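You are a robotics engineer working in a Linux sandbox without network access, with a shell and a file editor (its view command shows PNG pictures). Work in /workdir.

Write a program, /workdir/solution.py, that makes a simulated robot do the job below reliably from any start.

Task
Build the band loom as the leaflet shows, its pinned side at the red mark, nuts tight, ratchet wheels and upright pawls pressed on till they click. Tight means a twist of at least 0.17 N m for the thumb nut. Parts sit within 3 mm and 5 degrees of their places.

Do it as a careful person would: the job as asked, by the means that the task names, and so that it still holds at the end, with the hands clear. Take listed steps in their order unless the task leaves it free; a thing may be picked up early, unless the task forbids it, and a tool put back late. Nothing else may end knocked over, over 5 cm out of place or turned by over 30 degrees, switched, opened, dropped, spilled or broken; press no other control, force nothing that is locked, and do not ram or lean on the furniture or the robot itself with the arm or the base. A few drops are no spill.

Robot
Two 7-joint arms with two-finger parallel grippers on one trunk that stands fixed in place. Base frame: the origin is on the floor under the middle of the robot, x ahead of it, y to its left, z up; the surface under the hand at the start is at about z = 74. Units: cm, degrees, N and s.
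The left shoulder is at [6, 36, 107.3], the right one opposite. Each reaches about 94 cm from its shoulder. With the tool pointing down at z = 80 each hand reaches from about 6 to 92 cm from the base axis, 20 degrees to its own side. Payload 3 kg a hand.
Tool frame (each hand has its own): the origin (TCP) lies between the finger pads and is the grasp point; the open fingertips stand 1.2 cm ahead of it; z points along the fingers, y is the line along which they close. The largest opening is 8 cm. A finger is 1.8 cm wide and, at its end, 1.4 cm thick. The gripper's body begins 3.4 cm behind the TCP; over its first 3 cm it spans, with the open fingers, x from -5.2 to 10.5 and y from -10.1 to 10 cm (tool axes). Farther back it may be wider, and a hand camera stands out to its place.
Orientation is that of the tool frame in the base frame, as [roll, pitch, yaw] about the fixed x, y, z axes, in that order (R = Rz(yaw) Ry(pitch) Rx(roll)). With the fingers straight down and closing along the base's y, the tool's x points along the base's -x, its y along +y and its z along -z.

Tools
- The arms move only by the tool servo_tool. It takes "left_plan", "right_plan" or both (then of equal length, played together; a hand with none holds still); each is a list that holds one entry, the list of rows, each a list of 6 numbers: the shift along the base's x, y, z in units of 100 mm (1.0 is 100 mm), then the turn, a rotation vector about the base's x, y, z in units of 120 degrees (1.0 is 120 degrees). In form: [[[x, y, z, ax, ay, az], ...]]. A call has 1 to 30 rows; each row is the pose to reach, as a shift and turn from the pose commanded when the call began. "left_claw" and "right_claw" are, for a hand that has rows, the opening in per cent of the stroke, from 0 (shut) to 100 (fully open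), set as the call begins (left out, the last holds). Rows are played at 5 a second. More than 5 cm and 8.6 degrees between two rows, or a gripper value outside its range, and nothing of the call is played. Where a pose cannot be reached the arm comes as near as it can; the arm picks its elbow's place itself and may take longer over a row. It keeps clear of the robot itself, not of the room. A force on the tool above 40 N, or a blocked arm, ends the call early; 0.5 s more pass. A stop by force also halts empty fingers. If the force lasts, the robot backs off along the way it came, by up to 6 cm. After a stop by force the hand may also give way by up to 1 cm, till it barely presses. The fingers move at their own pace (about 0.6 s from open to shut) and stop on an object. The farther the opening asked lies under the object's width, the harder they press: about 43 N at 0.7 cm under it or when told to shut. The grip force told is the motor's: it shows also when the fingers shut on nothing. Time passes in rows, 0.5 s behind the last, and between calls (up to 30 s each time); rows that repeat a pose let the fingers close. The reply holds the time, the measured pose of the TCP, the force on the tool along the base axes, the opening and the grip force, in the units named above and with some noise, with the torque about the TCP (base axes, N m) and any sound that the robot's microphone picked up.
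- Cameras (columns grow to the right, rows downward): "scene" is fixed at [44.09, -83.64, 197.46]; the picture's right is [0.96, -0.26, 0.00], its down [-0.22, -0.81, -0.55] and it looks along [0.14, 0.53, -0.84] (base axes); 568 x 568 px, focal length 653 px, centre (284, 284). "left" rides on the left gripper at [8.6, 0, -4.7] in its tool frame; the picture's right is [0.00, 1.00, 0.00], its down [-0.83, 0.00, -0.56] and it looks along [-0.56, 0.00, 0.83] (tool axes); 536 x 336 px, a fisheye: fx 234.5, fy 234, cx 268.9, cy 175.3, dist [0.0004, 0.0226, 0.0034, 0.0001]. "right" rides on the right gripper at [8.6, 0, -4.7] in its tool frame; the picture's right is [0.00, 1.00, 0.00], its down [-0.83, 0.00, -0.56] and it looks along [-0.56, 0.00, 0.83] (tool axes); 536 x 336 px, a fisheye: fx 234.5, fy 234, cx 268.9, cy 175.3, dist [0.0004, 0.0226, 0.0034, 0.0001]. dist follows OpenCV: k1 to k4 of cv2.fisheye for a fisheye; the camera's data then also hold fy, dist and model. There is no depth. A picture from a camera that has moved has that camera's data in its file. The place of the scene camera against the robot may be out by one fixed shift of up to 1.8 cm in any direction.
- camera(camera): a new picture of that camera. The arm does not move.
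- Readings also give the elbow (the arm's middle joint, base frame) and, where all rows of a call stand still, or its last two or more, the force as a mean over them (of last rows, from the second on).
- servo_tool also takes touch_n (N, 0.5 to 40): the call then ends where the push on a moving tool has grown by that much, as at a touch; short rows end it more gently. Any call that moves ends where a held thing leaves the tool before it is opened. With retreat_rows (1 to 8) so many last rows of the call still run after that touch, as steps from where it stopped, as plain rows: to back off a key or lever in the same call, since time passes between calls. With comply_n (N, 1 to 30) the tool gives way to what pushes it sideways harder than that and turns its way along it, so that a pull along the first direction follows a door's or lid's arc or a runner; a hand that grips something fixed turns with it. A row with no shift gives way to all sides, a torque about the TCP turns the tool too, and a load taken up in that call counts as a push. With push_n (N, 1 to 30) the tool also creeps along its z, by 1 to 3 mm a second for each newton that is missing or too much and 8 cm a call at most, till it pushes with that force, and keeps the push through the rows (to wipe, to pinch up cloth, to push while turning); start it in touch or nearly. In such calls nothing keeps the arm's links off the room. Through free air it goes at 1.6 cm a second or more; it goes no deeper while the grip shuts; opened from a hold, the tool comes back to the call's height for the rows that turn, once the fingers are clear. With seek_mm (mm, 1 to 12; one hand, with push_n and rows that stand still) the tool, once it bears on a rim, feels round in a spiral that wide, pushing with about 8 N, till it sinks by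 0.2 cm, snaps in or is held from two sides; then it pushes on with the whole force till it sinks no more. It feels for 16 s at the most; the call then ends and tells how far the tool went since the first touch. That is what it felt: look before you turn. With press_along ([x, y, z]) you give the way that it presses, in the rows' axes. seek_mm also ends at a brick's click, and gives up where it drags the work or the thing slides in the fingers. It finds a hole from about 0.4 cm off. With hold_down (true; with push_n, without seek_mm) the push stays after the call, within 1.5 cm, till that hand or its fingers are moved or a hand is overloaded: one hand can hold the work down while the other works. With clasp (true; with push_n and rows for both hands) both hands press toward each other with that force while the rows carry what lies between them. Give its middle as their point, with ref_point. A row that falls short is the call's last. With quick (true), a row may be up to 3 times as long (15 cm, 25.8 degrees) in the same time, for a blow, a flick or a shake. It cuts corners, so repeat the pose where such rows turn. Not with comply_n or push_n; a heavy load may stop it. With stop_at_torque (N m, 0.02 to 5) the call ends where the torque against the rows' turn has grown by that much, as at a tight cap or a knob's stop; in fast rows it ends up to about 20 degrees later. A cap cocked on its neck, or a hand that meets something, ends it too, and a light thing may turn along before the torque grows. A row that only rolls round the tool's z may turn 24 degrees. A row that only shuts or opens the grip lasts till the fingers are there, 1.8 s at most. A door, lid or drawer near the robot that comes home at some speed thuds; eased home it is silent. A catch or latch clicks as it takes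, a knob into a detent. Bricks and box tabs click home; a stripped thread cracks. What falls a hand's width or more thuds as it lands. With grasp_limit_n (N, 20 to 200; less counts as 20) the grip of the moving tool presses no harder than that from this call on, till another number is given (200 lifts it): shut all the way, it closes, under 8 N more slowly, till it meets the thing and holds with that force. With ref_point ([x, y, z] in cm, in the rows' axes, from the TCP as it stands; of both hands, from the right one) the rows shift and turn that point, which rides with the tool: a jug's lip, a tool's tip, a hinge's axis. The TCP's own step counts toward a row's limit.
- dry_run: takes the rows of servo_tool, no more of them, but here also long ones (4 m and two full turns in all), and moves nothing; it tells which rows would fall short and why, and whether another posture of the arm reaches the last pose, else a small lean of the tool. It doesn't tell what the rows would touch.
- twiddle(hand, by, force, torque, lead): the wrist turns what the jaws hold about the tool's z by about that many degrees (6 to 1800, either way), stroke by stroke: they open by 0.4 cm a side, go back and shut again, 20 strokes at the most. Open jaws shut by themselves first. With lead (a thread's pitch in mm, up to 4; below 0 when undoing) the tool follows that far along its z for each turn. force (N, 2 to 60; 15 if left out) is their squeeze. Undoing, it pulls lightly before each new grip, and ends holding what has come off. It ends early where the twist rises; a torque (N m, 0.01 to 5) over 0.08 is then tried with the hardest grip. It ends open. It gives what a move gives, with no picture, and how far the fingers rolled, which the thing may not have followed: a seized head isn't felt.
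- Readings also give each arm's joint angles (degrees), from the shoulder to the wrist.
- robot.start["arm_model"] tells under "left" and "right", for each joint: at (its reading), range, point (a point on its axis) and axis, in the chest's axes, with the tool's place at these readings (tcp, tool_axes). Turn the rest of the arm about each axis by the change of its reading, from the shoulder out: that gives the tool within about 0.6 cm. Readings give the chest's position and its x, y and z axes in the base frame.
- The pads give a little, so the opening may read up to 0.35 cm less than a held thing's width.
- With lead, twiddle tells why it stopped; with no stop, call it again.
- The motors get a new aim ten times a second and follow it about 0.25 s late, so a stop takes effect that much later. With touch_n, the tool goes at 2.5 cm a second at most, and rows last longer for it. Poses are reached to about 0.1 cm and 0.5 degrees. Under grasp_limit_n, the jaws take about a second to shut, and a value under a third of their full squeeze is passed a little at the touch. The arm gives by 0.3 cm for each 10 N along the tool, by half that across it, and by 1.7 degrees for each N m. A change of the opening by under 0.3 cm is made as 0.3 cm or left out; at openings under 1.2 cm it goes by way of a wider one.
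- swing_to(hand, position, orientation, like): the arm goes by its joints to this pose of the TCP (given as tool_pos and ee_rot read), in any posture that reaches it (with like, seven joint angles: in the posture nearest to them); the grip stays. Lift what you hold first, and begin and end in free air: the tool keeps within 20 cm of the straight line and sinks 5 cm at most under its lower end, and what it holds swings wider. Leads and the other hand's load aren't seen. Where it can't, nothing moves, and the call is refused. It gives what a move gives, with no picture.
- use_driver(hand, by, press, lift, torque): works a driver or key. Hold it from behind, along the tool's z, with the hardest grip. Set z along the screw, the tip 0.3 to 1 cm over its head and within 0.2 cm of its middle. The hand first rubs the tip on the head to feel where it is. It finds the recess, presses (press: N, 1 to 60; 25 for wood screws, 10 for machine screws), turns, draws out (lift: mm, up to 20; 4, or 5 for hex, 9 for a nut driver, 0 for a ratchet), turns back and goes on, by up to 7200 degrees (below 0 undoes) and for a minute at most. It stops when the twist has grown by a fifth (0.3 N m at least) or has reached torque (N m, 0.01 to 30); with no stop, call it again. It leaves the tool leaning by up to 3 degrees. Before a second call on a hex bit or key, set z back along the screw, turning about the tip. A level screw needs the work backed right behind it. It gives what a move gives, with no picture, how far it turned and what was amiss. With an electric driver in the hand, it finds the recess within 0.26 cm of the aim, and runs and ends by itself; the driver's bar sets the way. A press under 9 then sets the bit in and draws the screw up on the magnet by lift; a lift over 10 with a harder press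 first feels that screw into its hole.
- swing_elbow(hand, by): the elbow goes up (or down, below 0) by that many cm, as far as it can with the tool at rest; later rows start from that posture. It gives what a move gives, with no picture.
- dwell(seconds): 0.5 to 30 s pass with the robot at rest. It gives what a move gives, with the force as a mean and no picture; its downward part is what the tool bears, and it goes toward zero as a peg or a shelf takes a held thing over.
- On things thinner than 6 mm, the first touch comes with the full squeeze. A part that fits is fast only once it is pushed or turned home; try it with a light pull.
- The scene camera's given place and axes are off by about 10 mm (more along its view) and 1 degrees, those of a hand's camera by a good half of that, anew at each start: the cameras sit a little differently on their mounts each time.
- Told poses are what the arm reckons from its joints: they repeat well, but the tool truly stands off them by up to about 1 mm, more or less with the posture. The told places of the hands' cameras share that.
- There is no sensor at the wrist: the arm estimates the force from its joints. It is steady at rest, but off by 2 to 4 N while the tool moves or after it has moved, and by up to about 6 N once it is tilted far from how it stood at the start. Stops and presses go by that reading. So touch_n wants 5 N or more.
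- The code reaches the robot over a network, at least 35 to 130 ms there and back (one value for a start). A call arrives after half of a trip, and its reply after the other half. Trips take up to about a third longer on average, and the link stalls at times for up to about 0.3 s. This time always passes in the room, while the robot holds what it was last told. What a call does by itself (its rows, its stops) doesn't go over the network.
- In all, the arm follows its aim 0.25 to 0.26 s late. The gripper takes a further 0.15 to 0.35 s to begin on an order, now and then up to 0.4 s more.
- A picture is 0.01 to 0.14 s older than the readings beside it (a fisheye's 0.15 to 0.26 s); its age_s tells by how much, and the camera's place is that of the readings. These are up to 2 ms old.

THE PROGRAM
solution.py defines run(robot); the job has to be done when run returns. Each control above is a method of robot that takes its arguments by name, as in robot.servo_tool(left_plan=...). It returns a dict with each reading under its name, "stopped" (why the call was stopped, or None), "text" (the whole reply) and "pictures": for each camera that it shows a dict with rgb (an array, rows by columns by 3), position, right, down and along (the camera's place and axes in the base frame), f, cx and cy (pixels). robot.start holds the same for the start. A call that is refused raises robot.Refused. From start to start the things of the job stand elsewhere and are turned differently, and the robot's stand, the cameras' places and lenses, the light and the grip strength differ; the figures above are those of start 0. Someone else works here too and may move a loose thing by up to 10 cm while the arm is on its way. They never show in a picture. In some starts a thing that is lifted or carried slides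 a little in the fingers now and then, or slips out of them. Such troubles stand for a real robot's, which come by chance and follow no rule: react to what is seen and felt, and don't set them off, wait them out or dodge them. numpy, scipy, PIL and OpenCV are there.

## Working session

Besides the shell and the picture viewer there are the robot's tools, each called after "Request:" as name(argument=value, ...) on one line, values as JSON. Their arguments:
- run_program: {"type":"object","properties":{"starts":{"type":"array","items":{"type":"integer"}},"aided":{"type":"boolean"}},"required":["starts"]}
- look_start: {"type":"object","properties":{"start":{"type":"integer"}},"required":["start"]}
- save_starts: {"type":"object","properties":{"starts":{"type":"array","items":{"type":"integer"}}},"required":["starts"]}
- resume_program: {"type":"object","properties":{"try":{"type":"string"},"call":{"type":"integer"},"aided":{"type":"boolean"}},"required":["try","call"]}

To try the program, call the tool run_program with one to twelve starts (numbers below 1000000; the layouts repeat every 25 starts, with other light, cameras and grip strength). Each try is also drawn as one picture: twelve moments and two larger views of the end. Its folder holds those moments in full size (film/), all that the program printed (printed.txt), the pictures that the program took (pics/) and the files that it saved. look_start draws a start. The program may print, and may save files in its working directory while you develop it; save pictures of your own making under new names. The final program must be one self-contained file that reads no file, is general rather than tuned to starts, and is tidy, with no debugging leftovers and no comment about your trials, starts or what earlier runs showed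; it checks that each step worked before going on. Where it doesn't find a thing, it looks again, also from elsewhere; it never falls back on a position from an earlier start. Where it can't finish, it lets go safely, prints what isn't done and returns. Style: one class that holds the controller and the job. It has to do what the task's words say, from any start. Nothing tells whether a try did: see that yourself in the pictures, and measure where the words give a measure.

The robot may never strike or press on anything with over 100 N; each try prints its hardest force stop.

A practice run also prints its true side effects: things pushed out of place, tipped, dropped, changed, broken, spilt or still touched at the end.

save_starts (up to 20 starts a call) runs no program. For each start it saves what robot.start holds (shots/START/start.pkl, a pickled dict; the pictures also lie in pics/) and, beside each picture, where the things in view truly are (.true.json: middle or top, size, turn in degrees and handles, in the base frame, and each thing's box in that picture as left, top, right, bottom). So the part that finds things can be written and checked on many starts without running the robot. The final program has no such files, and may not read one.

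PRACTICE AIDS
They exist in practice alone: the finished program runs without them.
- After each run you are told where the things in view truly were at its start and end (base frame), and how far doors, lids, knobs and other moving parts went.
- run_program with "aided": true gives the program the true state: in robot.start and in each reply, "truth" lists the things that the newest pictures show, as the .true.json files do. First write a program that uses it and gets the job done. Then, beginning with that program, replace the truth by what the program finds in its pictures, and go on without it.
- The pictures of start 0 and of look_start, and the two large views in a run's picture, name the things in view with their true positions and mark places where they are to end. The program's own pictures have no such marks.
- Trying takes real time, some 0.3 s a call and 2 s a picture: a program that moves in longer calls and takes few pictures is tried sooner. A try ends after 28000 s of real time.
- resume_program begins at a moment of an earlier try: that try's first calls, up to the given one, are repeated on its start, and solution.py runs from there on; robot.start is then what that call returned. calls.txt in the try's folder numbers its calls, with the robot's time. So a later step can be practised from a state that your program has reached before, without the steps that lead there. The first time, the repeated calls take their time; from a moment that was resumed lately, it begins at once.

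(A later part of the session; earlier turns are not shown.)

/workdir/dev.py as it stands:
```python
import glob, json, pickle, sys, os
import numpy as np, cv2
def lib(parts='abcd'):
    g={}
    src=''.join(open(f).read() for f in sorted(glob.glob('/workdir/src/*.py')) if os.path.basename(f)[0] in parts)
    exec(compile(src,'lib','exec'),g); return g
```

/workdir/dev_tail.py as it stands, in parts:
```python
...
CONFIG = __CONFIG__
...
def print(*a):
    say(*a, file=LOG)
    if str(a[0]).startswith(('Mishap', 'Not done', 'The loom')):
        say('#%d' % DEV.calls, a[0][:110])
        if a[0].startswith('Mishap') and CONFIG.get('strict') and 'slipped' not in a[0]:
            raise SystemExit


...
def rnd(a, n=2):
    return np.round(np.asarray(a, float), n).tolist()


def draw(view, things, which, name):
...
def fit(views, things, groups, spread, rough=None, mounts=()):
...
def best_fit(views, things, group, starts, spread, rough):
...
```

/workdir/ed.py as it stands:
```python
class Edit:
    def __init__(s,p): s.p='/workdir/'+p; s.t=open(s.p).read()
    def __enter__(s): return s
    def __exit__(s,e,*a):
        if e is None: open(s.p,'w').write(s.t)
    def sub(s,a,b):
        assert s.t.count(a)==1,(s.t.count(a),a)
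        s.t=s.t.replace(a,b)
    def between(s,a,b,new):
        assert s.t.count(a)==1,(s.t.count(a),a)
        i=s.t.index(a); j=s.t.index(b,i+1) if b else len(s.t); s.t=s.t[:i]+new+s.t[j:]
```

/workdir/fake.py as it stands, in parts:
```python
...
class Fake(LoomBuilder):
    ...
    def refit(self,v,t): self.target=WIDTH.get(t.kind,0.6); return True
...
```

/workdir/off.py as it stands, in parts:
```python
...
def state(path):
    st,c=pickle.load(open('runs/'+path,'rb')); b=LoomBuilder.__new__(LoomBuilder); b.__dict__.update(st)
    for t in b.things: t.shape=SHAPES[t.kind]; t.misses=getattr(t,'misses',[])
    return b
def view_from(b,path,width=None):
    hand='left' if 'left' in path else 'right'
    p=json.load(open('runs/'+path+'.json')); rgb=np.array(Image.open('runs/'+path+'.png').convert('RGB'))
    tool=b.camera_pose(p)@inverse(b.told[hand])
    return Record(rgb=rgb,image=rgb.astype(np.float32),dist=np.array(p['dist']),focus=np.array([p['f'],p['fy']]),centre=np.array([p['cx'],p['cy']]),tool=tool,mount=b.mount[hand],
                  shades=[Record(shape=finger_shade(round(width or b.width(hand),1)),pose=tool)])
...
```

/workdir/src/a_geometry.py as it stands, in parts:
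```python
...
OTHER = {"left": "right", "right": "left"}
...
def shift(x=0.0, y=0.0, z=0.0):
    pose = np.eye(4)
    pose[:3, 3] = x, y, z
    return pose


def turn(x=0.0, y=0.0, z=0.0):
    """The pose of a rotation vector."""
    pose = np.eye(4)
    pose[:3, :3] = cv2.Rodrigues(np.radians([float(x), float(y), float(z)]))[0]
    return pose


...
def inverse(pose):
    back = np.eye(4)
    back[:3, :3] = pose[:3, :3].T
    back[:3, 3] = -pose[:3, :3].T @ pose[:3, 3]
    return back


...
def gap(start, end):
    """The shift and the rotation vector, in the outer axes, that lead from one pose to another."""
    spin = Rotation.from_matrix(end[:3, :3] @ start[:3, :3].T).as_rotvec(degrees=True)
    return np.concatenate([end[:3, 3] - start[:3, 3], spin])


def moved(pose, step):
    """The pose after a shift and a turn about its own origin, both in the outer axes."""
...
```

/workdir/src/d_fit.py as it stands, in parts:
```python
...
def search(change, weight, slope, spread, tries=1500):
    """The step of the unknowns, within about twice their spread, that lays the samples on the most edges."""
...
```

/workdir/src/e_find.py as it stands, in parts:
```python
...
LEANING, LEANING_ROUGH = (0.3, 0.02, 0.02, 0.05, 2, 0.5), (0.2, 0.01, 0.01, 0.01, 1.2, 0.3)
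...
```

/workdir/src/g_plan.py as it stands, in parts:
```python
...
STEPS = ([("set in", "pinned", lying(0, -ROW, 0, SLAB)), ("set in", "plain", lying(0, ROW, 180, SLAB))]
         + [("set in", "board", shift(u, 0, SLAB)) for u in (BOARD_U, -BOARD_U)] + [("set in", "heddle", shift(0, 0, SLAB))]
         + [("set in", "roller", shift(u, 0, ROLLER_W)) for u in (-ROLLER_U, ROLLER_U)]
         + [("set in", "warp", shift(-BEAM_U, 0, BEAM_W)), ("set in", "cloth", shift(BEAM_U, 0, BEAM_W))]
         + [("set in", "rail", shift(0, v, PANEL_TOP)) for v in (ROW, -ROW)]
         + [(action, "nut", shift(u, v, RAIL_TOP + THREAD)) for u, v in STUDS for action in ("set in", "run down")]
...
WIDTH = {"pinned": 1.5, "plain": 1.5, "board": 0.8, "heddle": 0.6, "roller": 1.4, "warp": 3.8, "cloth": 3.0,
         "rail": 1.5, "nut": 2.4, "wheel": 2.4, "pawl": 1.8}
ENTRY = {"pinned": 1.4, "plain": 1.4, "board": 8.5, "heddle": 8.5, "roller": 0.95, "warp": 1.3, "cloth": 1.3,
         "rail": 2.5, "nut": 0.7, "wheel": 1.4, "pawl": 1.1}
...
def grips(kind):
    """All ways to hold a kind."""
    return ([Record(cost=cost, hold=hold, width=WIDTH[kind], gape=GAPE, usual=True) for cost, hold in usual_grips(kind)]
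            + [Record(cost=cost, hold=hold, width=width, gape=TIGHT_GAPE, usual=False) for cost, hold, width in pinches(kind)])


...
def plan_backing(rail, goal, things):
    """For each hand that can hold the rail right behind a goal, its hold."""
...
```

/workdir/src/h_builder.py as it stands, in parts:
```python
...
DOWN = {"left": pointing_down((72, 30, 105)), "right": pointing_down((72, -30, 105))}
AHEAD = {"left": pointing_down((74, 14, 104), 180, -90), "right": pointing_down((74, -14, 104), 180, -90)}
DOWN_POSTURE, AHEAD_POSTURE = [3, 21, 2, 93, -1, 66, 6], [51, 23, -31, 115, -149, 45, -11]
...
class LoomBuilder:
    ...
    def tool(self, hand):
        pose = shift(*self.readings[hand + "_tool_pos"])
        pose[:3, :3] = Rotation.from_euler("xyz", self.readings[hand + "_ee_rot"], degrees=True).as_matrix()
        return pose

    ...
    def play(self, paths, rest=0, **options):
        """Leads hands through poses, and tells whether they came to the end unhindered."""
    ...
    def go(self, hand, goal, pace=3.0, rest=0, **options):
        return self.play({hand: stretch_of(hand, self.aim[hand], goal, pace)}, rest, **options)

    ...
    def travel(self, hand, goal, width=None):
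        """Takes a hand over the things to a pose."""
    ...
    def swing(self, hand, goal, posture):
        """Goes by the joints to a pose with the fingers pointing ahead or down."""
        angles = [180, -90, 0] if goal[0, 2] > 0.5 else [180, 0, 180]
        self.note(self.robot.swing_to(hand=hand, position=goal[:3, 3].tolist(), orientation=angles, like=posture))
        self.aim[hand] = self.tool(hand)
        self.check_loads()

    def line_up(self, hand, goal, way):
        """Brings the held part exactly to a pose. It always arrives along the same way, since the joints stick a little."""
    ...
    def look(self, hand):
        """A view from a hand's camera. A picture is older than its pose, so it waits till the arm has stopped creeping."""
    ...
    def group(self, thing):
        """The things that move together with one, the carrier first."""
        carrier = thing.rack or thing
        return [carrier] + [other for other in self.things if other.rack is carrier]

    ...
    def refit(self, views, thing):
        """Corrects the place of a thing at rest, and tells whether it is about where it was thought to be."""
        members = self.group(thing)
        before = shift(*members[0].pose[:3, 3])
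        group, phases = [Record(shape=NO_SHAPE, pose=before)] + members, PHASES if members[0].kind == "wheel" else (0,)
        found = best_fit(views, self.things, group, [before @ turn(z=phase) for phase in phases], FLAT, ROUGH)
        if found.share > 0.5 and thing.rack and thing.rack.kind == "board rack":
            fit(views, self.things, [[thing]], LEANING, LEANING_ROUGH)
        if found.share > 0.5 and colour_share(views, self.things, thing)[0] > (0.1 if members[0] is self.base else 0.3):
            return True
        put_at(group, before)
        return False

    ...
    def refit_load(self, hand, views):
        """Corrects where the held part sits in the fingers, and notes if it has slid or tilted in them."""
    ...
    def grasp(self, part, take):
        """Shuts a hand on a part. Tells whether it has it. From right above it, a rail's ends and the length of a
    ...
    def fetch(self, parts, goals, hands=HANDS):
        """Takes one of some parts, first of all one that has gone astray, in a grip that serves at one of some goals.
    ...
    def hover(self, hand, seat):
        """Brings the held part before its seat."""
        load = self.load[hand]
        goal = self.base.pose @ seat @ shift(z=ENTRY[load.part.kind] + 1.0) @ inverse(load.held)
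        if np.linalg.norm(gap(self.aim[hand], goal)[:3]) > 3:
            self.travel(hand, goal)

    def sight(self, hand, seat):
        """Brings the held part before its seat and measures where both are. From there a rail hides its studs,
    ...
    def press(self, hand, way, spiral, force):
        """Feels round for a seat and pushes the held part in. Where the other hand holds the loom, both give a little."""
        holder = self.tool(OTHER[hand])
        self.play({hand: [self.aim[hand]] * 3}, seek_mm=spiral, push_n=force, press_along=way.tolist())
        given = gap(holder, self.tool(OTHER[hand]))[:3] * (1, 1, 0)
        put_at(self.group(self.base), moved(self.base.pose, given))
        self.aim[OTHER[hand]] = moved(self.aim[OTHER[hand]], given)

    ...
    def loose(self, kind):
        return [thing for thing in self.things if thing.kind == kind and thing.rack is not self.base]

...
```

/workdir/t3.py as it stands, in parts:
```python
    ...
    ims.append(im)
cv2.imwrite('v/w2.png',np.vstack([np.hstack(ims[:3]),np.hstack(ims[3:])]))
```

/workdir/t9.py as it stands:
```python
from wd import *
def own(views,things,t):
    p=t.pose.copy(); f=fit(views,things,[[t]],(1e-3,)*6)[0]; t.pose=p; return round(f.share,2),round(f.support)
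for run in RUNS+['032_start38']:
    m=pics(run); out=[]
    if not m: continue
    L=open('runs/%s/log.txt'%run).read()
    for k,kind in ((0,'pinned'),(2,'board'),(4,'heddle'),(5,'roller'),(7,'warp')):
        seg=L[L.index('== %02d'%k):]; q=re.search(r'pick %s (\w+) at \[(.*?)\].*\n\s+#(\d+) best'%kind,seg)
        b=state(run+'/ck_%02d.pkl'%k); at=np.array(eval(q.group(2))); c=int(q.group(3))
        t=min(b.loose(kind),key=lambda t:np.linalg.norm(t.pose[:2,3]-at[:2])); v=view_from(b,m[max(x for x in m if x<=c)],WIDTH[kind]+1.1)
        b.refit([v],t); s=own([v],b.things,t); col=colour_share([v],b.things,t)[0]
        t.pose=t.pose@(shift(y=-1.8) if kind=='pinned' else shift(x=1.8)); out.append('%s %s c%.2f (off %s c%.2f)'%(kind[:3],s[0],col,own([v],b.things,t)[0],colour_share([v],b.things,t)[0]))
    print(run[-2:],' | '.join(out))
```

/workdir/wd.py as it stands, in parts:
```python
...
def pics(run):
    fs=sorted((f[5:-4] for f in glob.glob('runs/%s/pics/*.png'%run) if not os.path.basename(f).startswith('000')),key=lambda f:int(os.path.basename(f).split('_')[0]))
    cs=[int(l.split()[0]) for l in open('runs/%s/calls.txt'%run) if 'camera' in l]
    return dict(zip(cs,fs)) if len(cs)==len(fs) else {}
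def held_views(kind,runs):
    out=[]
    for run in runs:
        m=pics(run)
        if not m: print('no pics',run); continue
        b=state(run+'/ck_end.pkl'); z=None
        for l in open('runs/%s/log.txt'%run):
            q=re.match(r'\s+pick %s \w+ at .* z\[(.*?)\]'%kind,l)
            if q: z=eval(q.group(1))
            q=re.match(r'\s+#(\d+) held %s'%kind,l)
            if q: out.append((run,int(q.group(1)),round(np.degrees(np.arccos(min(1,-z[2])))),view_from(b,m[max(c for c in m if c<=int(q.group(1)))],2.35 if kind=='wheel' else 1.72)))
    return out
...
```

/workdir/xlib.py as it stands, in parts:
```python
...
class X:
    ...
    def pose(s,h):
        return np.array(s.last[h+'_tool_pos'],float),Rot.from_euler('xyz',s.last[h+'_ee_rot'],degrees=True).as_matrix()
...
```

```bash
cd /workdir && grep -n "LEANING" src/*.py && python3 - <<'E'
from ed import *
with Edit('src/h_builder.py') as e:
    e.sub("""            fit(views, self.things, [[thing]], LEANING, LEANING_ROUGH)
""","""            best_fit(views, self.things, [thing], [thing.pose @ turn(y=lean) for lean in (0, 2, -2)], LEANING, LEANING_ROUGH)
""")
E
python3 t9.py | cut -c1-130; cat fake.py | head -80
```

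```text
src/e_find.py:23:LEANING, LEANING_ROUGH = (0.3, 0.02, 0.02, 0.05, 2, 0.5), (0.2, 0.01, 0.01, 0.01, 1.2, 0.3)
src/h_builder.py:221:            fit(views, self.things, [[thing]], LEANING, LEANING_ROUGH)
26 pin 0.94 c0.86 (off 0.09 c0.36) | boa 0.86 c0.76 (off 0.18 c0.00) | hed 0.96 c0.73 (off 0.17 c0.19) | rol 0.83 c0.96 (off 0.15 
27 pin 0.97 c0.85 (off 0.23 c0.17) | boa 0.81 c0.76 (off 0.2 c0.00) | hed 0.85 c0.93 (off 0.24 c0.03) | rol 0.58 c0.95 (off 0.08 c
29 pin 0.96 c0.91 (off 0.28 c0.04) | boa 0.91 c0.70 (off 0.06 c0.01) | hed 0.97 c0.92 (off 0.1 c0.04) | rol 0.76 c0.94 (off 0.1 c0
33 pin 0.93 c0.84 (off 0.13 c0.09) | boa 0.8 c0.70 (off 0.04 c0.00) | hed 0.91 c0.95 (off 0.16 c0.03) | rol 0.67 c0.96 (off 0.13 c
34 pin 0.98 c0.89 (off 0.06 c0.19) | boa 0.85 c0.70 (off 0.01 c0.00) | hed 0.81 c0.82 (off 0.06 c0.06) | rol 0.74 c0.94 (off 0.12 
35 pin 0.99 c0.89 (off 0.24 c0.03) | boa 0.93 c0.75 (off 0.1 c0.01) | hed 0.93 c0.86 (off 0.17 c0.04) | rol 0.72 c0.94 (off 0.27 c
37 pin 0.92 c0.84 (off 0.23 c0.19) | boa 0.77 c0.74 (off 0.08 c0.00) | hed 0.92 c0.89 (off 0.04 c0.19) | rol 0.62 c0.95 (off 0.13 
39 pin 0.96 c0.89 (off 0.14 c0.10) | boa 0.65 c0.53 (off 0.11 c0.39) | hed 0.94 c0.90 (off 0.21 c0.03) | rol 0.81 c0.96 (off 0.19 
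48 pin 0.91 c0.90 (off 0.19 c0.11) | boa 0.83 c0.96 (off 0.06 c0.00) | hed 0.97 c0.85 (off 0.1 c0.03) | rol 0.72 c0.94 (off 0.26 c
61 pin 0.94 c0.88 (off 0.11 c0.17) | boa 0.87 c0.72 (off 0.11 c0.00) | hed 0.99 c0.81 (off 0.1 c0.03) | rol 0.77 c0.93 (off 0.08 c
38 pin 0.97 c0.89 (off 0.26 c0.04) | boa 0.72 c0.55 (off 0.17 c0.41) | hed 0.97 c0.90 (off 0.22 c0.05) | rol 0.73 c0.96 (off 0.17 
"""Offline check of the planning: a builder whose arms follow at once and whose eyes agree."""
import dev,pickle,sys,time,traceback,re
G=dev.lib('abcdefgh'); globals().update(G)
SC=pickle.load(open('scenes25.pkl','rb'))
G['fit']=lambda *a,**k:[Record(share=1)]
class Refused(Exception): pass
class Fake(LoomBuilder):
    Refused=Refused
    def __init__(self,sc):
        self.robot=self; self.aim={'left':pointing_down((72,44,105),-180,-18),'right':pointing_down((72,-18,105),180,-18)}
        self.load=dict.fromkeys(HANDS); self.w=dict.fromkeys(HANDS,8.0); self.txt=''; self.target=0.6; self.clicked=False
        self.things=[]; rack=None; self.reply()
        for k,p in sc['things']:
            t=new_thing(k,p.copy(),rack if k in('pinned','plain','heddle','board','warp','cloth','roller') else None); self.things.append(t)
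            if k in RACKED: rack=t
        self.base,self.table=self.things[0],Record(outline=sc['hull'],clutter=sc['clutter'])
    def reply(self,stopped=None):
        self.note({'stopped':stopped,'text':'heard: snap','left_joint angles':[0]*7,'right_joint angles':[0]*7}); return self.readings
    def tool(self,h): return self.aim[h]
    def width(self,h): return self.w[h]
    def survey(self): pass
    def raise_elbow(self,h): pass
    def look(self,h): return None
    def refit(self,v,t): self.target=WIDTH.get(t.kind,0.6); return True
    def close_on(self,part,take): self.target=take.width; return super().close_on(part,take)
    def refit_load(self,h,v): pass
    def sits(self,*a): return True
    def refit_loom(self,*a): pass
    def find_part(self,part): part.lost=False; part.astray=True; part.rack=None
    def twiddle(self,**k): return self.reply('torque asked')
    def swing(self,h,goal,posture): self.aim[h]=goal; self.reply()
    def play(self,paths,rest=0,**o):
        for h,path in paths.items():
            last=self.aim[h]
            for p in path:
                g=gap(last,p); roll=np.linalg.norm(np.cross(g[3:],p[:3,2]))<0.5
                if np.linalg.norm(g[:3])>5 or np.linalg.norm(g[3:])>(24 if roll else 8.6): self.txt+=' BIGSTEP'
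                if p[2,2]<-.5 and arm_of(h,p).length>STRETCH+.6: self.txt+=' FAR'
                if not points_ahead(p) and not points_ahead(last) and abs(arm_of(h,p).spin-arm_of(h,last).spin)>90: self.txt+=' WRAP'
                if len(paths)==1:
                    r=room(hand_shape(round(self.w[h],1)),p,self.hand_points(OTHER[h]))
                    if r<0.1: self.txt+=' HANDS'
                last=p
            self.aim[h]=path[-1]
            if h+'_claw' in o: self.w[h]=o[h+'_claw']/12.5 or self.target
        self.reply(); return True
    def pick(self,part,plan):
        z=(part.pose@plan.take.hold)[:3,2]
        self.txt+=' %s:%s%.0f'%(part.kind[:3],plan.take.hand[0].upper(),np.degrees(np.arccos(min(1,-z[2]))))
        return super().pick(part,plan)
    def take_over(self,part,plan): self.txt+='=PASS'; super().take_over(part,plan)
    def drag(self,part):
        plan=plan_drag(part,self.things,self.table); self.txt+=' DRAG'; super().drag(part); part.pose=moved(part.pose,plan[2])
    def set_down(self,h,g): self.txt+='>(%.0f,%.0f)'%tuple(g[:2,3]); super().set_down(h,g)
    def slide_base(self,path):
        super().slide_base(path); self.txt+=' slide(%.0f,%.0f,%.0f)'%(*self.base.pose[:2,3],heading(self.base.pose))
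def tidy(t): return re.sub(r'( (FAR|HANDS|WRAP|BIGSTEP))\1+',r'\1+',t)
if __name__=='__main__':
  for s in [int(a) for a in sys.argv[1:]] or sorted(SC):
    b=Fake(SC[s]); t0=time.time()
    try:
        b.prepare_site()
        for st in STEPS: b.assemble(*st)
    except Exception as e:
        b.txt+=' FAIL '+repr(e)
        if not isinstance(e,RuntimeError): traceback.print_exc(limit=-3)
    print(s,'%.0fs'%(time.time()-t0),tidy(b.txt),flush=True)
```

```bash
cd /workdir && (python3 fake.py > fake_all.txt 2>&1 &) ; cat > t10.py <<'E'
from wd import *
ims=[]
for run in ['032_start39','032_start38']:
    m=pics(run)
    L=open('runs/%s/log.txt'%run).read()
    for k,kind in ((2,'board'),):
        seg=L[L.index('== %02d'%k):]; q=re.search(r'pick %s (\w+) at \[(.*?)\].*\n\s+#(\d+) best'%kind,seg)
        b=state(run+'/ck_%02d.pkl'%k); at=np.array(eval(q.group(2))); c=int(q.group(3))
        t=min(b.loose(kind),key=lambda t:np.linalg.norm(t.pose[:2,3]-at[:2])); v=view_from(b,m[max(x for x in m if x<=c)],WIDTH[kind]+1.1)
        p0=inverse(t.rack.pose)@t.pose
        b.refit([v],t); print(run,rnd(gap(p0,inverse(t.rack.pose)@t.pose)))
        draw(v,b.things,[t],'v/tmp.png'); ims.append(cv2.imread('v/tmp.png'))
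cv2.imwrite('v/w2.png',np.vstack(ims))
E
python3 t10.py
```

```text
032_start39 [0.09, 0.0, 0.02, 0.01, 0.17, 0.05]
032_start38 [0.18, -0.01, 0.02, -0.01, 0.19, -0.18]
```

View /workdir/v/w2.png

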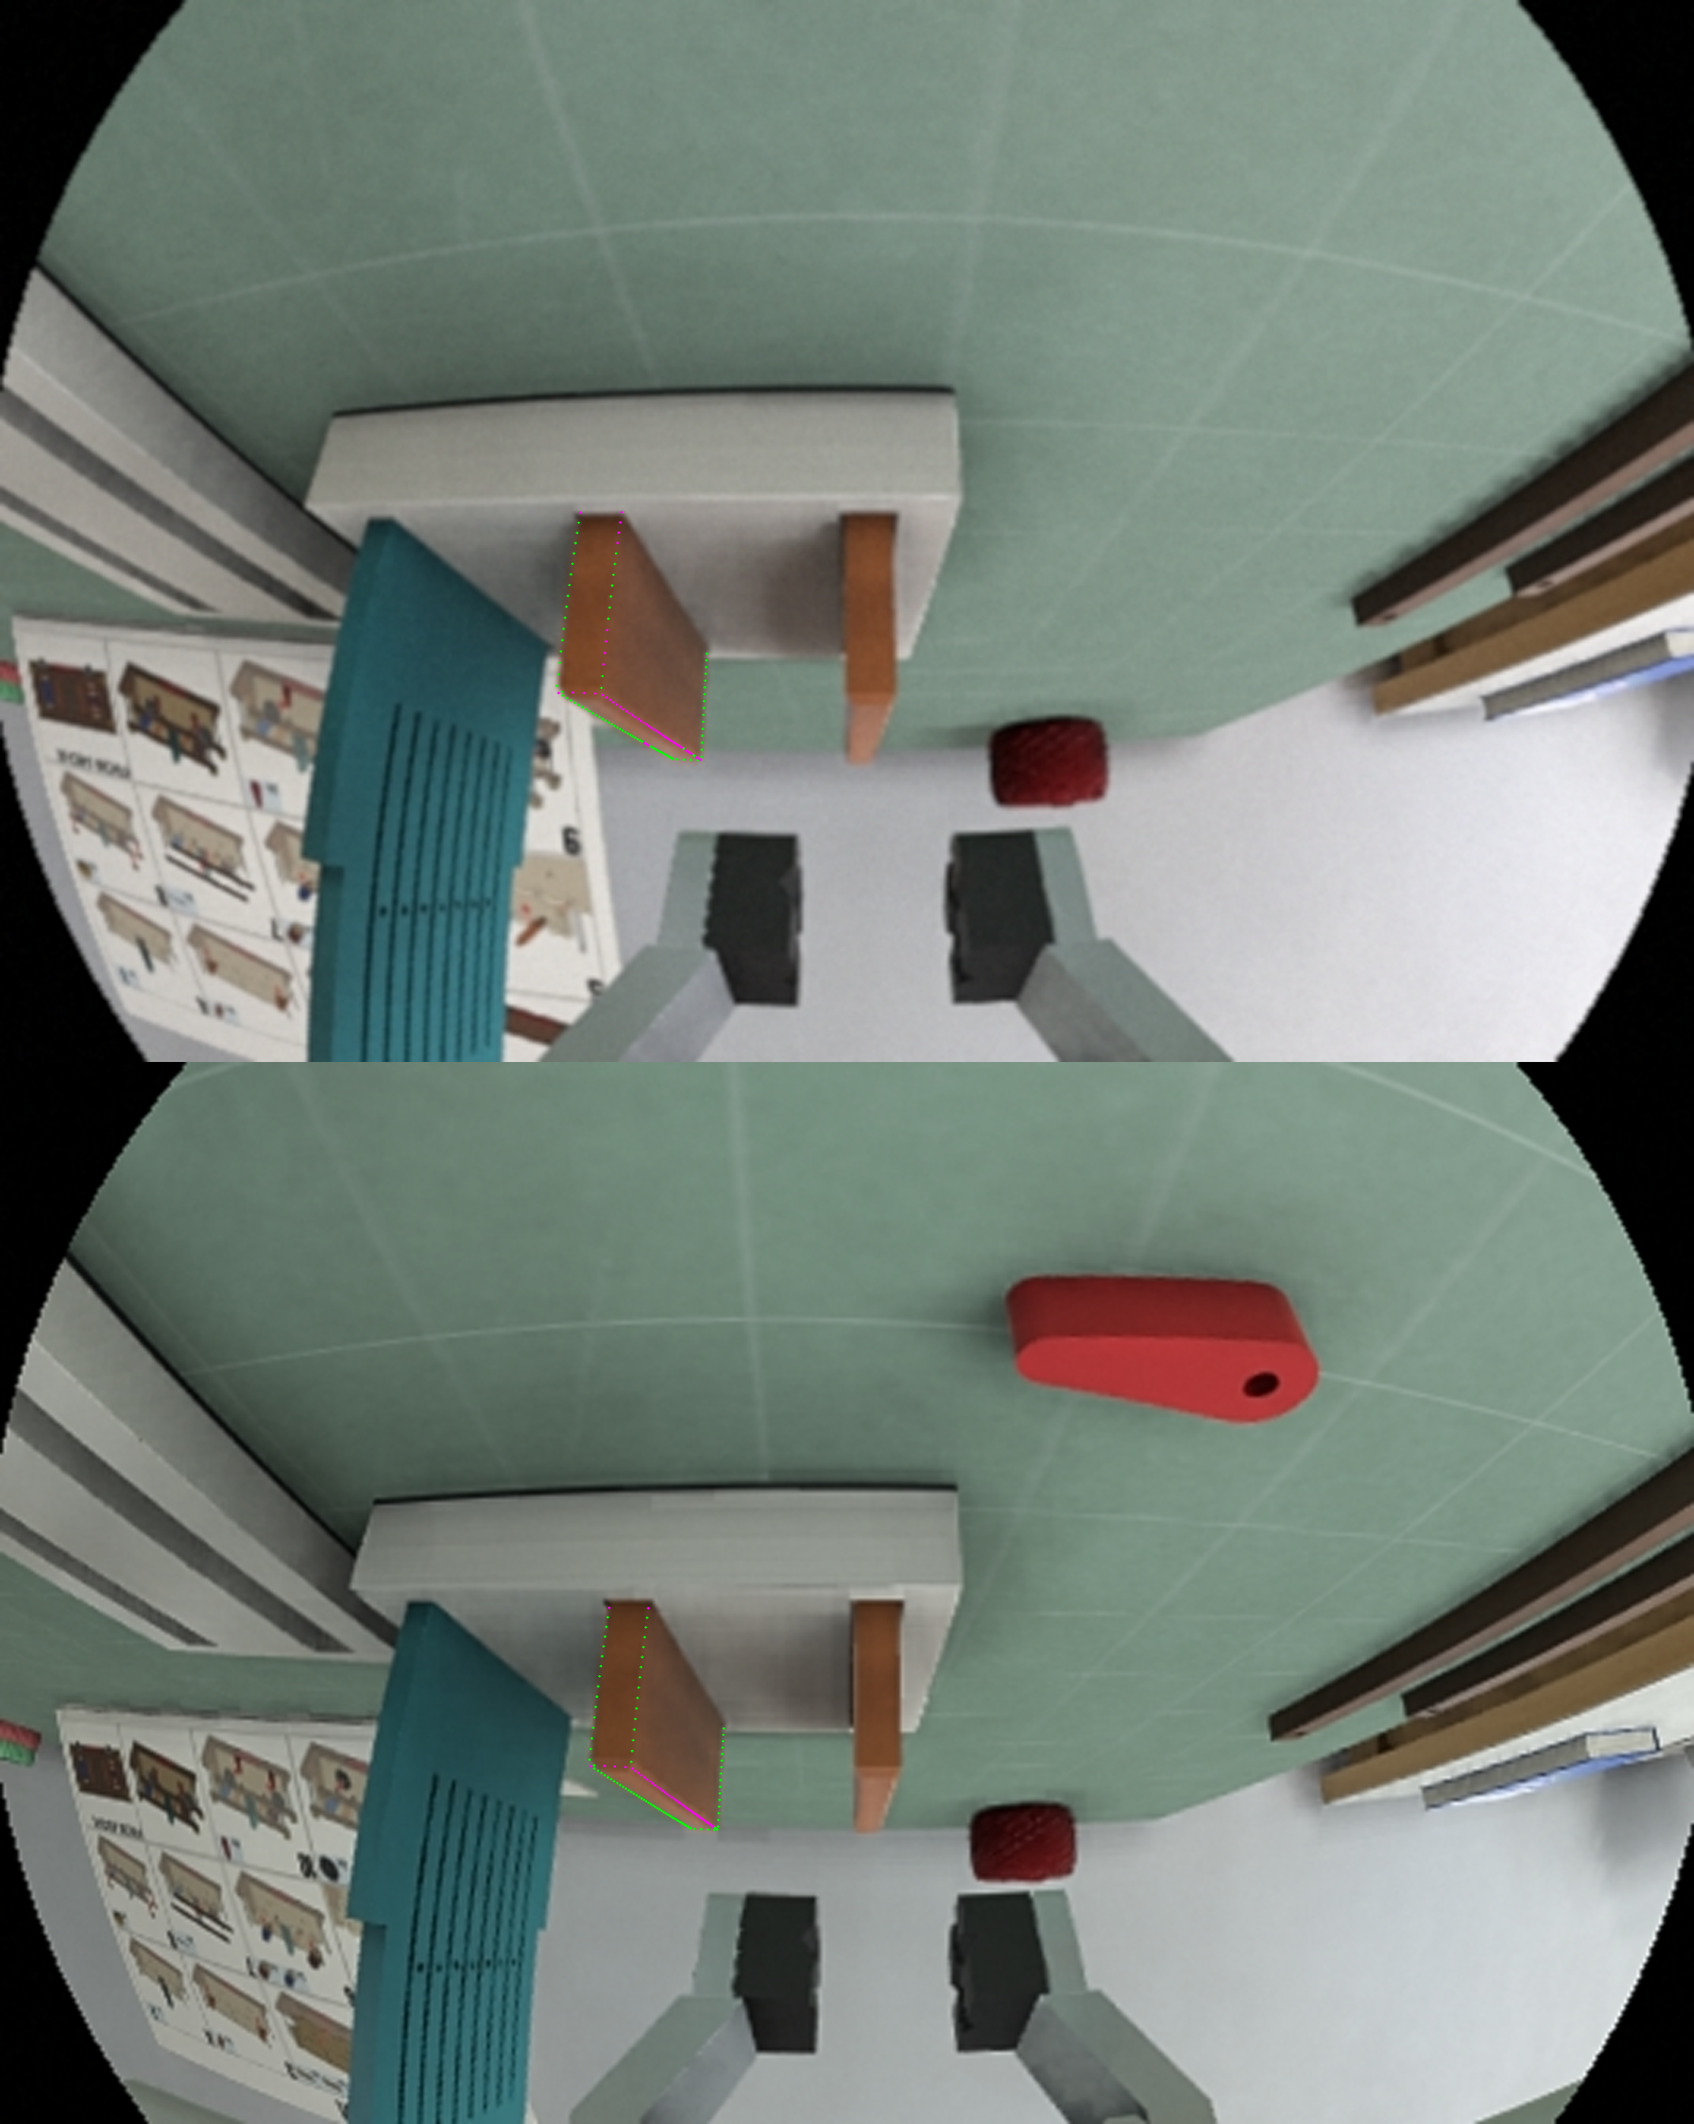

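```bash
cd /workdir && L=runs/032_start27/log.txt; awk '/^== 27/,0' $L | cut -c1-260 | grep -v "fit[0-9]\|best[0-9]\|colour" | head -90; ls runs/032_start27 | tr '\n' ' '
```

```text
== 27: call 833 t=1682 cpu=62
   step press on pawl
   pick pawl left at [64.9, 31.2, 75.5] z[0.0, -0.0, -1.0] w1.8 cost 0.8 -> [55.0, -0.7, 80.6]
   #839 closed True w1.72
   #842 swing_to {'hand': 'left', 'position': [54.0, 8.0, 104.0], 'orientation': [180, -90, 0], 'like': [45, 5, 0, 145, -130, 68, -18]} stop=- l p[53.98, 7.96, 103.99] F[0.4, 3.7, 0.1] w1.72
   #849 closed True w1.44
   #851 held pawl [0.07, -0.03, 0.0, 0.01, 0.13, -0.24]
   #853 lined up in 2: miss [0.039, 0.004, -0.016, -0.216, -0.057, 0.144]
   #854 servo_tool {'touch_n': 7} stop=stopped in row 4 (left hand): the force on the tool changed by as much l p[52.4, -0.72, 79.93] F[-1.2, 2.5, 0.5] w1.71
   #855 servo_tool {'seek_mm': 3, 'push_n': 30, 'press_along': [0.9999807727573246, 0.006175735888270788, -0.0005607155307560069]} stop=stopped in row 3 (left hand): it sank and bears again, or is held from l p[54.35, -0.58, 79.81] F[-4.4, 1.2, -0.9] w1.72
   #855 TEXT the left tool went since the first touch: [1.02, 0.07, -0.05] | stopped in row 3 (left hand): it sank and bears again, or is held from two sides; the commanded pose is now the measured one
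   #856 servo_tool {'seek_mm': 3, 'push_n': 30, 'press_along': [0.9999807727573246, 0.006175735888270788, -0.0005607155307560069]} stop=stopped in row 3 (left hand): it sank and bears again, or is held from l p[55.03, -0.6, 79.79] F[-2.6, 0.5, -0.4] w1.72
   #856 TEXT the left tool went since the first touch: [0.67, -0.01, -0.01] | stopped in row 3 (left hand): it sank and bears again, or is held from two sides; the commanded pose is now the measured one
   #859 held pawl [0.0, 0.05, -0.3, -0.03, -0.98, 0.03]
   #863 lined up in 4: miss [0.035, 0.05, -0.054, -0.302, -0.047, -0.121]
   #864 servo_tool {'touch_n': 7} stop=stopped in row 5 (left hand): the force on the tool changed by as much l p[54.01, -0.59, 79.9] F[-0.1, 2.3, -0.2] w1.72
   #865 servo_tool {'seek_mm': 4, 'push_n': 30, 'press_along': [0.998686667406128, -0.05123271867469192, -0.00038585288209011835]} stop=stopped in row 3 (left hand): it sank and bears again, or is held from l p[55.76, -0.64, 79.78] F[-3.8, 2.3, 0.3] w1.72
   #865 TEXT the left tool went since the first touch: [1.74, -0.02, -0.13] | heard: snap | stopped in row 3 (left hand): it sank and bears again, or is held from two sides; the commanded pose is now the measured one
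   seated pawl off [-0.16, 0.22, -0.05, -1.58, -0.09, -0.06]
   #873 sits pawl True
   #880 swing_to {'hand': 'left', 'position': [48.0, 47.0, 105.0], 'orientation': [180, 0, 180], 'like': [-6, -18, -6, 140, -3, 58, -10]} stop=- l p[47.98, 47.07, 105.01] F[0.3, -0.4, 0.6] w2.93
== 28: call 880 t=1776 cpu=63
   step press on pawl
   pick pawl left at [56.7, 26.6, 75.5] z[0.0, -0.0, -1.0] w1.8 cost 1.0 -> [55.9, -14.2, 80.6]
   #887 closed True w1.71
   #891 swing_to {'hand': 'left', 'position': [54.0, 8.0, 104.0], 'orientation': [180, -90, 0], 'like': [45, 5, 0, 145, -130, 68, -18]} stop=- l p[54.02, 8.01, 104.01] F[-0.9, 3.2, 0.3] w1.71
   #898 closed True w1.51
   #900 held pawl [-0.02, -0.02, 0.01, -0.01, -0.21, 0.02]
   #901 lined up in 1: miss [0.066, -0.049, 0.013, -0.004, -0.082, 0.102]
   #903 servo_tool {'seek_mm': 3, 'push_n': 30, 'press_along': [0.9967708081834422, -0.08029692793096568, -0.0005994315495451706]} stop=stopped in row 3 (left hand): it sank and bears again, or is held from l p[55.31, -14.24, 80.02] F[-4.0, 2.7, 0.5] w1.72
   #903 TEXT the left tool went since the first touch: [0.96, -0.08, -0.04] | stopped in row 3 (left hand): it sank and bears again, or is held from two sides; the commanded pose is now the measured one
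   #904 servo_tool {'seek_mm': 3, 'push_n': 30, 'press_along': [0.9967708081834422, -0.08029692793096568, -0.0005994315495451706]} stop=stopped in row 3 (left hand): it sank and bears again, or is held from l p[55.78, -14.39, 80.02] F[-3.2, 1.7, 0.3] w1.72
   #904 TEXT the left tool went since the first touch: [0.46, -0.15, 0.0] | stopped in row 3 (left hand): it sank and bears again, or is held from two sides; the commanded pose is now the measured one
   #907 held pawl [0.0, 0.03, -0.26, -0.32, -0.64, 0.26]
   #910 lined up in 3: miss [-0.046, -0.033, 0.005, 0.139, 0.189, 0.01]
   #911 servo_tool {'touch_n': 7} stop=stopped in row 5 (left hand): the force on the tool changed by as much l p[54.81, -14.37, 80.09] F[-1.3, 1.8, -1.1] w1.72
   #912 servo_tool {'seek_mm': 4, 'push_n': 30, 'press_along': [0.9952069140885482, -0.09779160559906917, -4.971073776346468e-06]} stop=stopped in row 3 (left hand): it sank and bears again, or is held from l p[56.38, -14.62, 80.02] F[-3.9, 2.3, -2.2] w1.72
   #912 TEXT the left tool went since the first touch: [0.6, -0.21, -0.01] | stopped in row 3 (left hand): it sank and bears again, or is held from two sides; the commanded pose is now the measured one
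   #913 servo_tool {'seek_mm': 4, 'push_n': 30, 'press_along': [0.9952069140885482, -0.09779160559906917, -4.971073776346468e-06]} stop=stopped in row 3 (left hand): it sank and bears again, or is held from l p[56.92, -14.8, 80.04] F[-3.1, 1.5, 0.0] w1.72
   #913 TEXT the left tool went since the first touch: [0.52, -0.2, 0.0] | stopped in row 3 (left hand): it sank and bears again, or is held from two sides; the commanded pose is now the measured one
   #916 held pawl [0.01, -0.02, -0.02, -0.0, -0.39, -0.02]
   #918 lined up in 2: miss [0.017, 0.008, 0.019, -0.223, 0.276, -0.107]
   #919 servo_tool {'touch_n': 7} stop=stopped in row 7 (left hand): the force on the tool changed by as much l p[56.77, -14.8, 80.0] F[-1.6, 3.7, -0.4] w1.72
   #920 servo_tool {'seek_mm': 6, 'push_n': 30, 'press_along': [0.9955155711573731, -0.09459760763306348, 0.00020053258341323055]} stop=stopped in row 3 (left hand): it sank and bears again, or is held from l p[57.41, -14.98, 80.01] F[-0.8, 2.3, -0.8] w1.72
   #920 TEXT the left tool went since the first touch: [0.62, -0.2, -0.03] | heard: snap | stopped in row 3 (left hand): it sank and bears again, or is held from two sides; the commanded pose is now the measured one
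   seated pawl off [-0.14, -0.03, -0.03, 0.2, 0.86, -0.31]
   #928 sits pawl True
   #935 swing_to {'hand': 'left', 'position': [48.0, 47.0, 105.0], 'orientation': [180, 0, 180], 'like': [-6, -18, -6, 140, -3, 58, -10]} stop=- l p[47.98, 46.97, 105.0] F[0.1, 1.4, 0.0] w2.93
The loom is built.
== end: call 935 t=1900 cpu=66
calls.txt ck_00.pkl ck_01.pkl ck_02.pkl ck_03.pkl ck_04.pkl ck_05.pkl ck_06.pkl ck_07.pkl ck_08.pkl ck_09.pkl ck_10.pkl ck_11.pkl ck_12.pkl ck_13.pkl ck_14.pkl ck_15.pkl ck_16.pkl ck_17.pkl ck_18.pkl ck_19.pkl ck_20.pkl ck_21.pkl ck_22.pkl ck_23.pkl ck_24.pkl ck_25.pkl ck_26.pkl ck_27.pkl ck_28.pkl ck_end.pkl ck_site.pkl film film.png log.txt pics printed.txt solution.py 
```

```bash
cd /workdir && sed -n 95,254p src/b_shapes.py
```

```text
    edges = list(extra)
    for k in set(range(len(solids))) - set(plain):
        if axis[k] >= 0:
            found = [rim(shape.middle[k] + side * shape.half[k] * np.eye(3)[axis[k]],
                         shape.half[k, (axis[k] + 1) % 3], axis[k], side, pitch) for side in (-1, 1)]
        else:
            found = []
            for a in range(3):
                along, b, c = np.eye(3)[[a, (a + 1) % 3, (a + 2) % 3]]
                for first, second in ((b, c), (b, -c), (-b, c), (-b, -c)):
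                    corner = shape.middle[k] + shape.half[k] * (first + second)
                    found.append(line(corner - shape.half[k] * along, corner + shape.half[k] * along,
                                      first, second, pitch))
        found = np.concatenate(found)
        covered = sum(depth_in(shape, found[:, 0] + 0.004 * (i * found[:, 2] + j * found[:, 3])).min(1) < 0
                      for i, j in ((1, 1), (1, -1), (-1, 1)))
        edges.append(found[covered == 0])
    shape.edges = np.concatenate(edges) if edges else np.zeros((0, 4, 3))
    shape.skin = skin(shape)
    volumes = shape.half.prod(1)
    shape.centre = volumes @ shape.middle / volumes.sum()
    return shape


SLAB, ROW, STUD_U, STUD_TOP = 2.0, 4.75, 15.0, 13.0
PANEL_TOP = SLAB + 8.5
RAIL_TOP = PANEL_TOP + 1.2
BOARD_U, BEAM_U, ROLLER_U, PIN_U = 12.2, 9.8, 4.8, 6.8
BEAM_W, ROLLER_W, PIN_W = PANEL_TOP - 0.77, PANEL_TOP - 0.55, PANEL_TOP - 3.9
STUDS = [(u, v) for v in (ROW, -ROW) for u in (-STUD_U, STUD_U)]


def base_shape():
    rows, holes = [around(v, 0.8) for v in (-ROW, ROW)], [around(u, 2.05) for u in (-8, 8)]
    solids = [block(16.5, v, (0.2, SLAB), "brown") for v in between(7, rows)]
    solids += [block(u, v, (0.2, SLAB), "brown") for u in between(16.5, holes) for v in rows]
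    solids += [block(5, (-7.03, -6.02), (0.2, SLAB + 0.03), "red")]
    for u, v in STUDS:
        solids += [block(around(u, 0.28), around(v, 0.28), (SLAB, STUD_TOP - 1.3), "dull", 2),
                   block(around(u, 0.26), around(v, 0.26), (STUD_TOP - 1.3, STUD_TOP), "steel", 2)]
    return make_shape(solids, pitch=0.3)


def panel_shape(pinned):
    grooves = [around(-BOARD_U, 0.45), around(0, 0.35), around(BOARD_U, 0.45)]
    notches = {around(s * u, half): depth for s in (-1, 1) for u, half, depth in ((BEAM_U, 0.65, 1.3), (ROLLER_U, 0.5, 0.95))}
    solids = [block(u, 0.75, (0, 8.5), "pale") for u in between(13.5, grooves + list(notches))]
    solids += [block(u, (-0.75, 0.25), (0, 8.5), "pale") for u in grooves]
    solids += [block(u, 0.75, (0, 8.5 - depth), "pale") for u, depth in notches.items()]
    solids += [block(around(u, 2), 0.75, (-1.4, 0), "pale") for u in (-8, 8)]
    if pinned:
        solids += [block(around(u, 0.2), (-1.75, -0.75), around(PIN_W - SLAB, 0.2), "brass", 1) for u in (-PIN_U, PIN_U)]
    return make_shape(solids)


def heddle_shape():
    solids = [block(0.3, 4.45, (0, 8.3), "teal"), block(0.3, 3.85, (8.3, 14.1), "teal"),
              block(0.3, 2.2, (14.1, 14.9), "teal"), block(0.3, 0.8, (14.9, 15.5), "teal")]
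    extra = []
    for u in (-0.3, 0.3):
        for side in (-1, 1):
            extra += [line((u, side * 3.85, 8.5), (u, side * 3.85, 13.8), (u, 0, 0), (0, side, 0), 0.2),
                      line((u, side * 3.5, 14.35), (u, side * 1.0, 15.4), (u, 0, 0), (0, side * 0.42, 1), 0.2)]
    return make_shape(solids, extra, plain=(1, 2, 3))


def beam_shape(radius, bands):
    solids = [block(radius, v, radius, stuff, 1) for v, stuff in bands]
    solids += [block(radius - 0.1, 3.9, radius - 0.1, "pale", 1), block(0.5, 5.5, 0.5, "pale", 1),
               block(0.3, (-7.0, -5.5), 0.3, "steel", 1)]
    return make_shape(solids)


def rail_shape():
    holes = [rim(np.array([u, 0, w]), 0.38, 2, side, 0.15, -1) for u in (-STUD_U, STUD_U) for w, side in ((0, -1), (1.2, 1))]
    return make_shape([block(16.2, 0.75, (0, 1.2), "brown")], holes)


def nut_shape():
    holes = [rim(np.array([0, 0, w]), 0.33, 2, side, 0.12, -1) for w, side in ((0, -1), (1.2, 1))]
    return make_shape([block(1.2, 1.2, (0.3, 1.2), "brass", 2), block(0.7, 0.7, (0, 0.3), "brass", 2)], holes, 0.12)


def wheel_shape():
    corners = [radius * turn(z=middle + angle)[:3, 0] for middle in np.arange(0, 360, 22.5)
               for radius, angle in ((2.15, -10.0), (2.43, -2.7), (2.43, 2.7), (2.15, 10.0))]
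    teeth = [line(a + w * UP, b + w * UP, np.cross(b - a, UP), side * UP, 0.15)
             for a, b in zip(corners, corners[1:] + corners[:1]) for w, side in ((0, -1), (0.8, 1))]
    return make_shape([block(2.15, 2.15, (0, 0.8), "black", 2), block(1.16, 1.16, (0.8, 2.3), "black", 2)], teeth, 0.15, plain=(0,))


def pawl_shape():
    wide, narrow, length = 0.9, 0.45, 3.2
    slope = np.degrees(np.arcsin((wide - narrow) / length))
    solids = [block(around(length * s, wide + (narrow - wide) * s), wide + (narrow - wide) * s, (0, 1.2), "red", 2)
              for s in np.linspace(0, 1, 8)]
    extra = []
    for w, side in ((0, -1), (1.2, 1)):
        extra += [rim(np.array([0, 0, w]), wide, 2, side, 0.12, arc=(90 - slope, 270 + slope)),
                  rim(np.array([length, 0, w]), narrow, 2, side, 0.12, arc=(slope - 90, 90 - slope)),
                  rim(np.array([0, 0, w]), 0.25, 2, side, 0.12, -1)]
        for s in (-1, 1):
            out = np.array([np.sin(np.radians(slope)), s * np.cos(np.radians(slope)), 0])
            extra.append(line((0, 0, w) + wide * out, (length, 0, w) + narrow * out, out, (0, 0, side), 0.12))
    shape = make_shape(solids, extra, 0.12, plain=range(8))
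    shape.round = [0, 7]
    return shape


def cradle_shape():
    notches = [around(u, half) for u, half in ((-8.3, 0.73), (-2.3, 0.73), (3.7, 0.56), (8.7, 0.56))]
    solids = [block(10.7, 5.5, (0.2, 0.4), "grey")]
    for v in (around(-ROW, 0.75), around(ROW, 0.75)):
        solids += [block(10.7, v, (0.4, 2.4), "grey")] + [block(u, v, (2.4, 3.4), "grey") for u in between(10.7, notches)]
    return make_shape(solids, pitch=0.3)


def make_shapes():
    stripes = zip(np.linspace(-3, 3, 8), np.linspace(-3, 3, 8)[1:], "red pale red blue red pale red".split())
    return {"base": base_shape(), "pinned": panel_shape(True), "plain": panel_shape(False),
            "board": make_shape([block(0.4, 4.45, (0, 5), "orange")]), "heddle": heddle_shape(),
            "roller": make_shape([block(0.7, 3.9, 0.7, "orange", 1), block(0.4, 5.5, 0.4, "orange", 1)]),
            "warp": beam_shape(1.9, [((a, b), stuff) for a, b, stuff in stripes]),
            "cloth": beam_shape(1.5, [(3.0, "blue")]), "rail": rail_shape(), "nut": nut_shape(),
            "wheel": wheel_shape(), "pawl": pawl_shape(), "cradle": cradle_shape(),
            "panel rack": make_shape([block(11, 5.5, (0.2, 1.6), "grey")], pitch=0.3),
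            "board rack": make_shape([block(6.25, 5.25, (0.2, 2.2), "grey")], pitch=0.3)}


SHAPES = make_shapes()
NO_SHAPE = make_shape([block(0.01, 0.01, 0.01, "none")], plain=(0,))


@lru_cache
def hand_shape(width):
    """The gripper in its tool frame, with the fingers this far apart; the first six solids are the fingers."""
    solids = []
    for side in (-1, 1):
        inner = side * width / 2
        solids += [block(0.9, (inner, inner + side * 1.45), (-0.7, 1.2), "hand"),
                   block(1.0, (inner + side * 0.6, inner + side * 2.2), (-2.0, -0.7), "hand"),
                   block(1.1, (inner + side * 0.6, inner + side * 2.7), (-3.4, -2.0), "hand")]
    solids += [block(2.0, 10.1, (-4.6, -3.4), "hand"), block(2.5, 10.3, (-6.5, -4.6), "hand"),
               block(3.2, 10.3, (-11.5, -6.5), "hand"), block((-5.3, -2.0), 1.7, (-8.4, -4.3), "hand"),
               block((7.2, 11.2), 1.7, (-8.4, -4.4), "hand"), block((2.5, 7.2), 0.8, (-10.0, -6.5), "hand"),
               block(4.6, (-4.6, 9.6), (-17.0, -11.5), "hand"), block(5.5, 5.5, (-27.0, -17.0), "hand", 2)]
    return make_shape(solids, plain=range(len(solids)))


@lru_cache
def finger_shade(width):
    """What the hand's own camera sees of the hand, with the clear edges of the fingertips."""
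    solids, edges = [block(2.2, 10.1, (-6.0, -3.2), "hand")], []
    for side in (-1, 1):
        pad, back, outer = (side * (width / 2 + thick) for thick in (0.0, 0.91, 1.4))
        solids += [block(0.88, (pad, outer), (-0.8, 0.88), "hand"),
                   block(1.1, (pad + side * 0.4, pad + side * 2.7), (-3.4, -0.7), "hand")]
        edges += [line((0.88, y, -0.45), (0.88, y, 0.75), (1, 0, 0), (0, side, 0), 0.12) for y in (back, outer)]
        edges += [line((0.88, pad + side * 0.15, 0.88), (0.88, outer - side * 0.1, 0.88), (1, 0, 0), (0, 0, 1), 0.12)]
    return make_shape(solids, edges, 0.12, plain=range(len(solids)))
```

```bash
cd /workdir && sed -n 874,884p runs/032_start27/calls.txt | cut -c1-150; cat mk.py | head -40; cat fake_all.txt | cut -c1-330
```

```text
874 1761.4 s servo_tool
875 1762.4 s servo_tool
876 1764.0 s servo_tool
877 1764.9 s servo_tool
878 1769.1 s servo_tool
879 1772.3 s servo_tool
880 1776.2 s swing_to
881 1781.3 s servo_tool
882 1783.6 s servo_tool
883 1784.7 s dwell
884 1784.8 s camera
import glob,sys
src=''.join(open(f).read() for f in sorted(glob.glob('/workdir/src/*.py')))
if len(sys.argv)>1 and sys.argv[1]=='final': pass
else:
    cfg=dict(a.split('=') if '=' in a else (a,1) for a in sys.argv[1:])
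    src+=open('/workdir/dev_tail.py').read().replace('__CONFIG__',repr(cfg))
compile(src,'solution.py','exec')
open('/workdir/solution.py','w').write(src)
0 26s  rai:L0>(72,60) rai:L0>(75,54) nut:R0>(57,-42) slide(60,-10,-90) pin:L0 pla:L0 boa:L33>(78,-6) boa:R0 boa:L33>(78,-6) boa:R0 hed:L0 rol:R0 rol:R0 war:R0 clo:R0 rai:L0 rai:L0 nut:R0 nut:R0 nut:R0 nut:R0 whe:R18 whe:R18 paw:L0 paw:L0
```

```bash
cd /workdir && cat > s4.py <<'E'
V=CONFIG.get('var','a'); FLOOR=float(CONFIG.get('floor',0.3))
act,kind,seat=STEPS[int(CONFIG.get('k',28))]
for g in grips('pawl'):
    if g.usual: g.hold=shift(z=FLOOR-0.3)@g.hold
rail = max((t for t in b.things if t.kind == "rail"), key=lambda t: t.pose[0, 3])
backing = plan_backing(rail, b.base.pose @ seat, b.things)
hand, _ = b.fetch(b.loose(kind), [b.base.pose @ seat], [OTHER[h] for h in backing])
holder = OTHER[hand]
b.travel(hand, DOWN[hand]); b.swing(hand, AHEAD[hand], AHEAD_POSTURE)
print('q',b.readings[hand+'_joint angles'])
b.hover(hand, seat)
print('q',b.readings[hand+'_joint angles'])
b.grasp(rail, backing[holder])
load=b.load[hand]; part=load.part; entry=ENTRY[kind]
def st(tag):
    r=b.readings
    print('%s t%.1f depth %s F%s holder %s F%s click %s | %s'%(tag,r['t'],rnd((inverse(b.base.pose@seat)@part.pose)[:3,3]),r[hand+'_force'],rnd(b.tool(holder)[:3,3]),r[holder+'_force'],b.clicked,(r['stopped'] or '')[:150]))
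b.sight(hand,seat); goal=b.base.pose@seat; way=-goal[:3,2]
b.line_up(hand, goal @ shift(z=entry + 0.4), way)
start,b.clicked=b.aim[hand],False
st('lined')
b.go(hand, moved(start, way * (entry + 0.55)), 0.25, touch_n=7); st('touch')
if (inverse(goal)@part.pose)[2,3]>0.4:
    b.press(hand,way,3,8); st('seek')
b.refit_load(hand,[b.look(hand)]); st('look')
at=b.aim[hand]
for over in eval(CONFIG.get('overs','(0.6,0.9,1.2,1.5,1.8)')):
    b.play({hand:[moved(at,way*over/2),moved(at,way*over)]},rest=1); st('push %.1f'%over)
    b.play({hand:[at]},rest=1); st('back')
    b.refit_load(hand,[b.look(hand)])
    if b.clicked: break
E
python3 mk.py from=032_start27/ck_28.pkl script=s4.py floor=0.3
```

```text
(no output)
```

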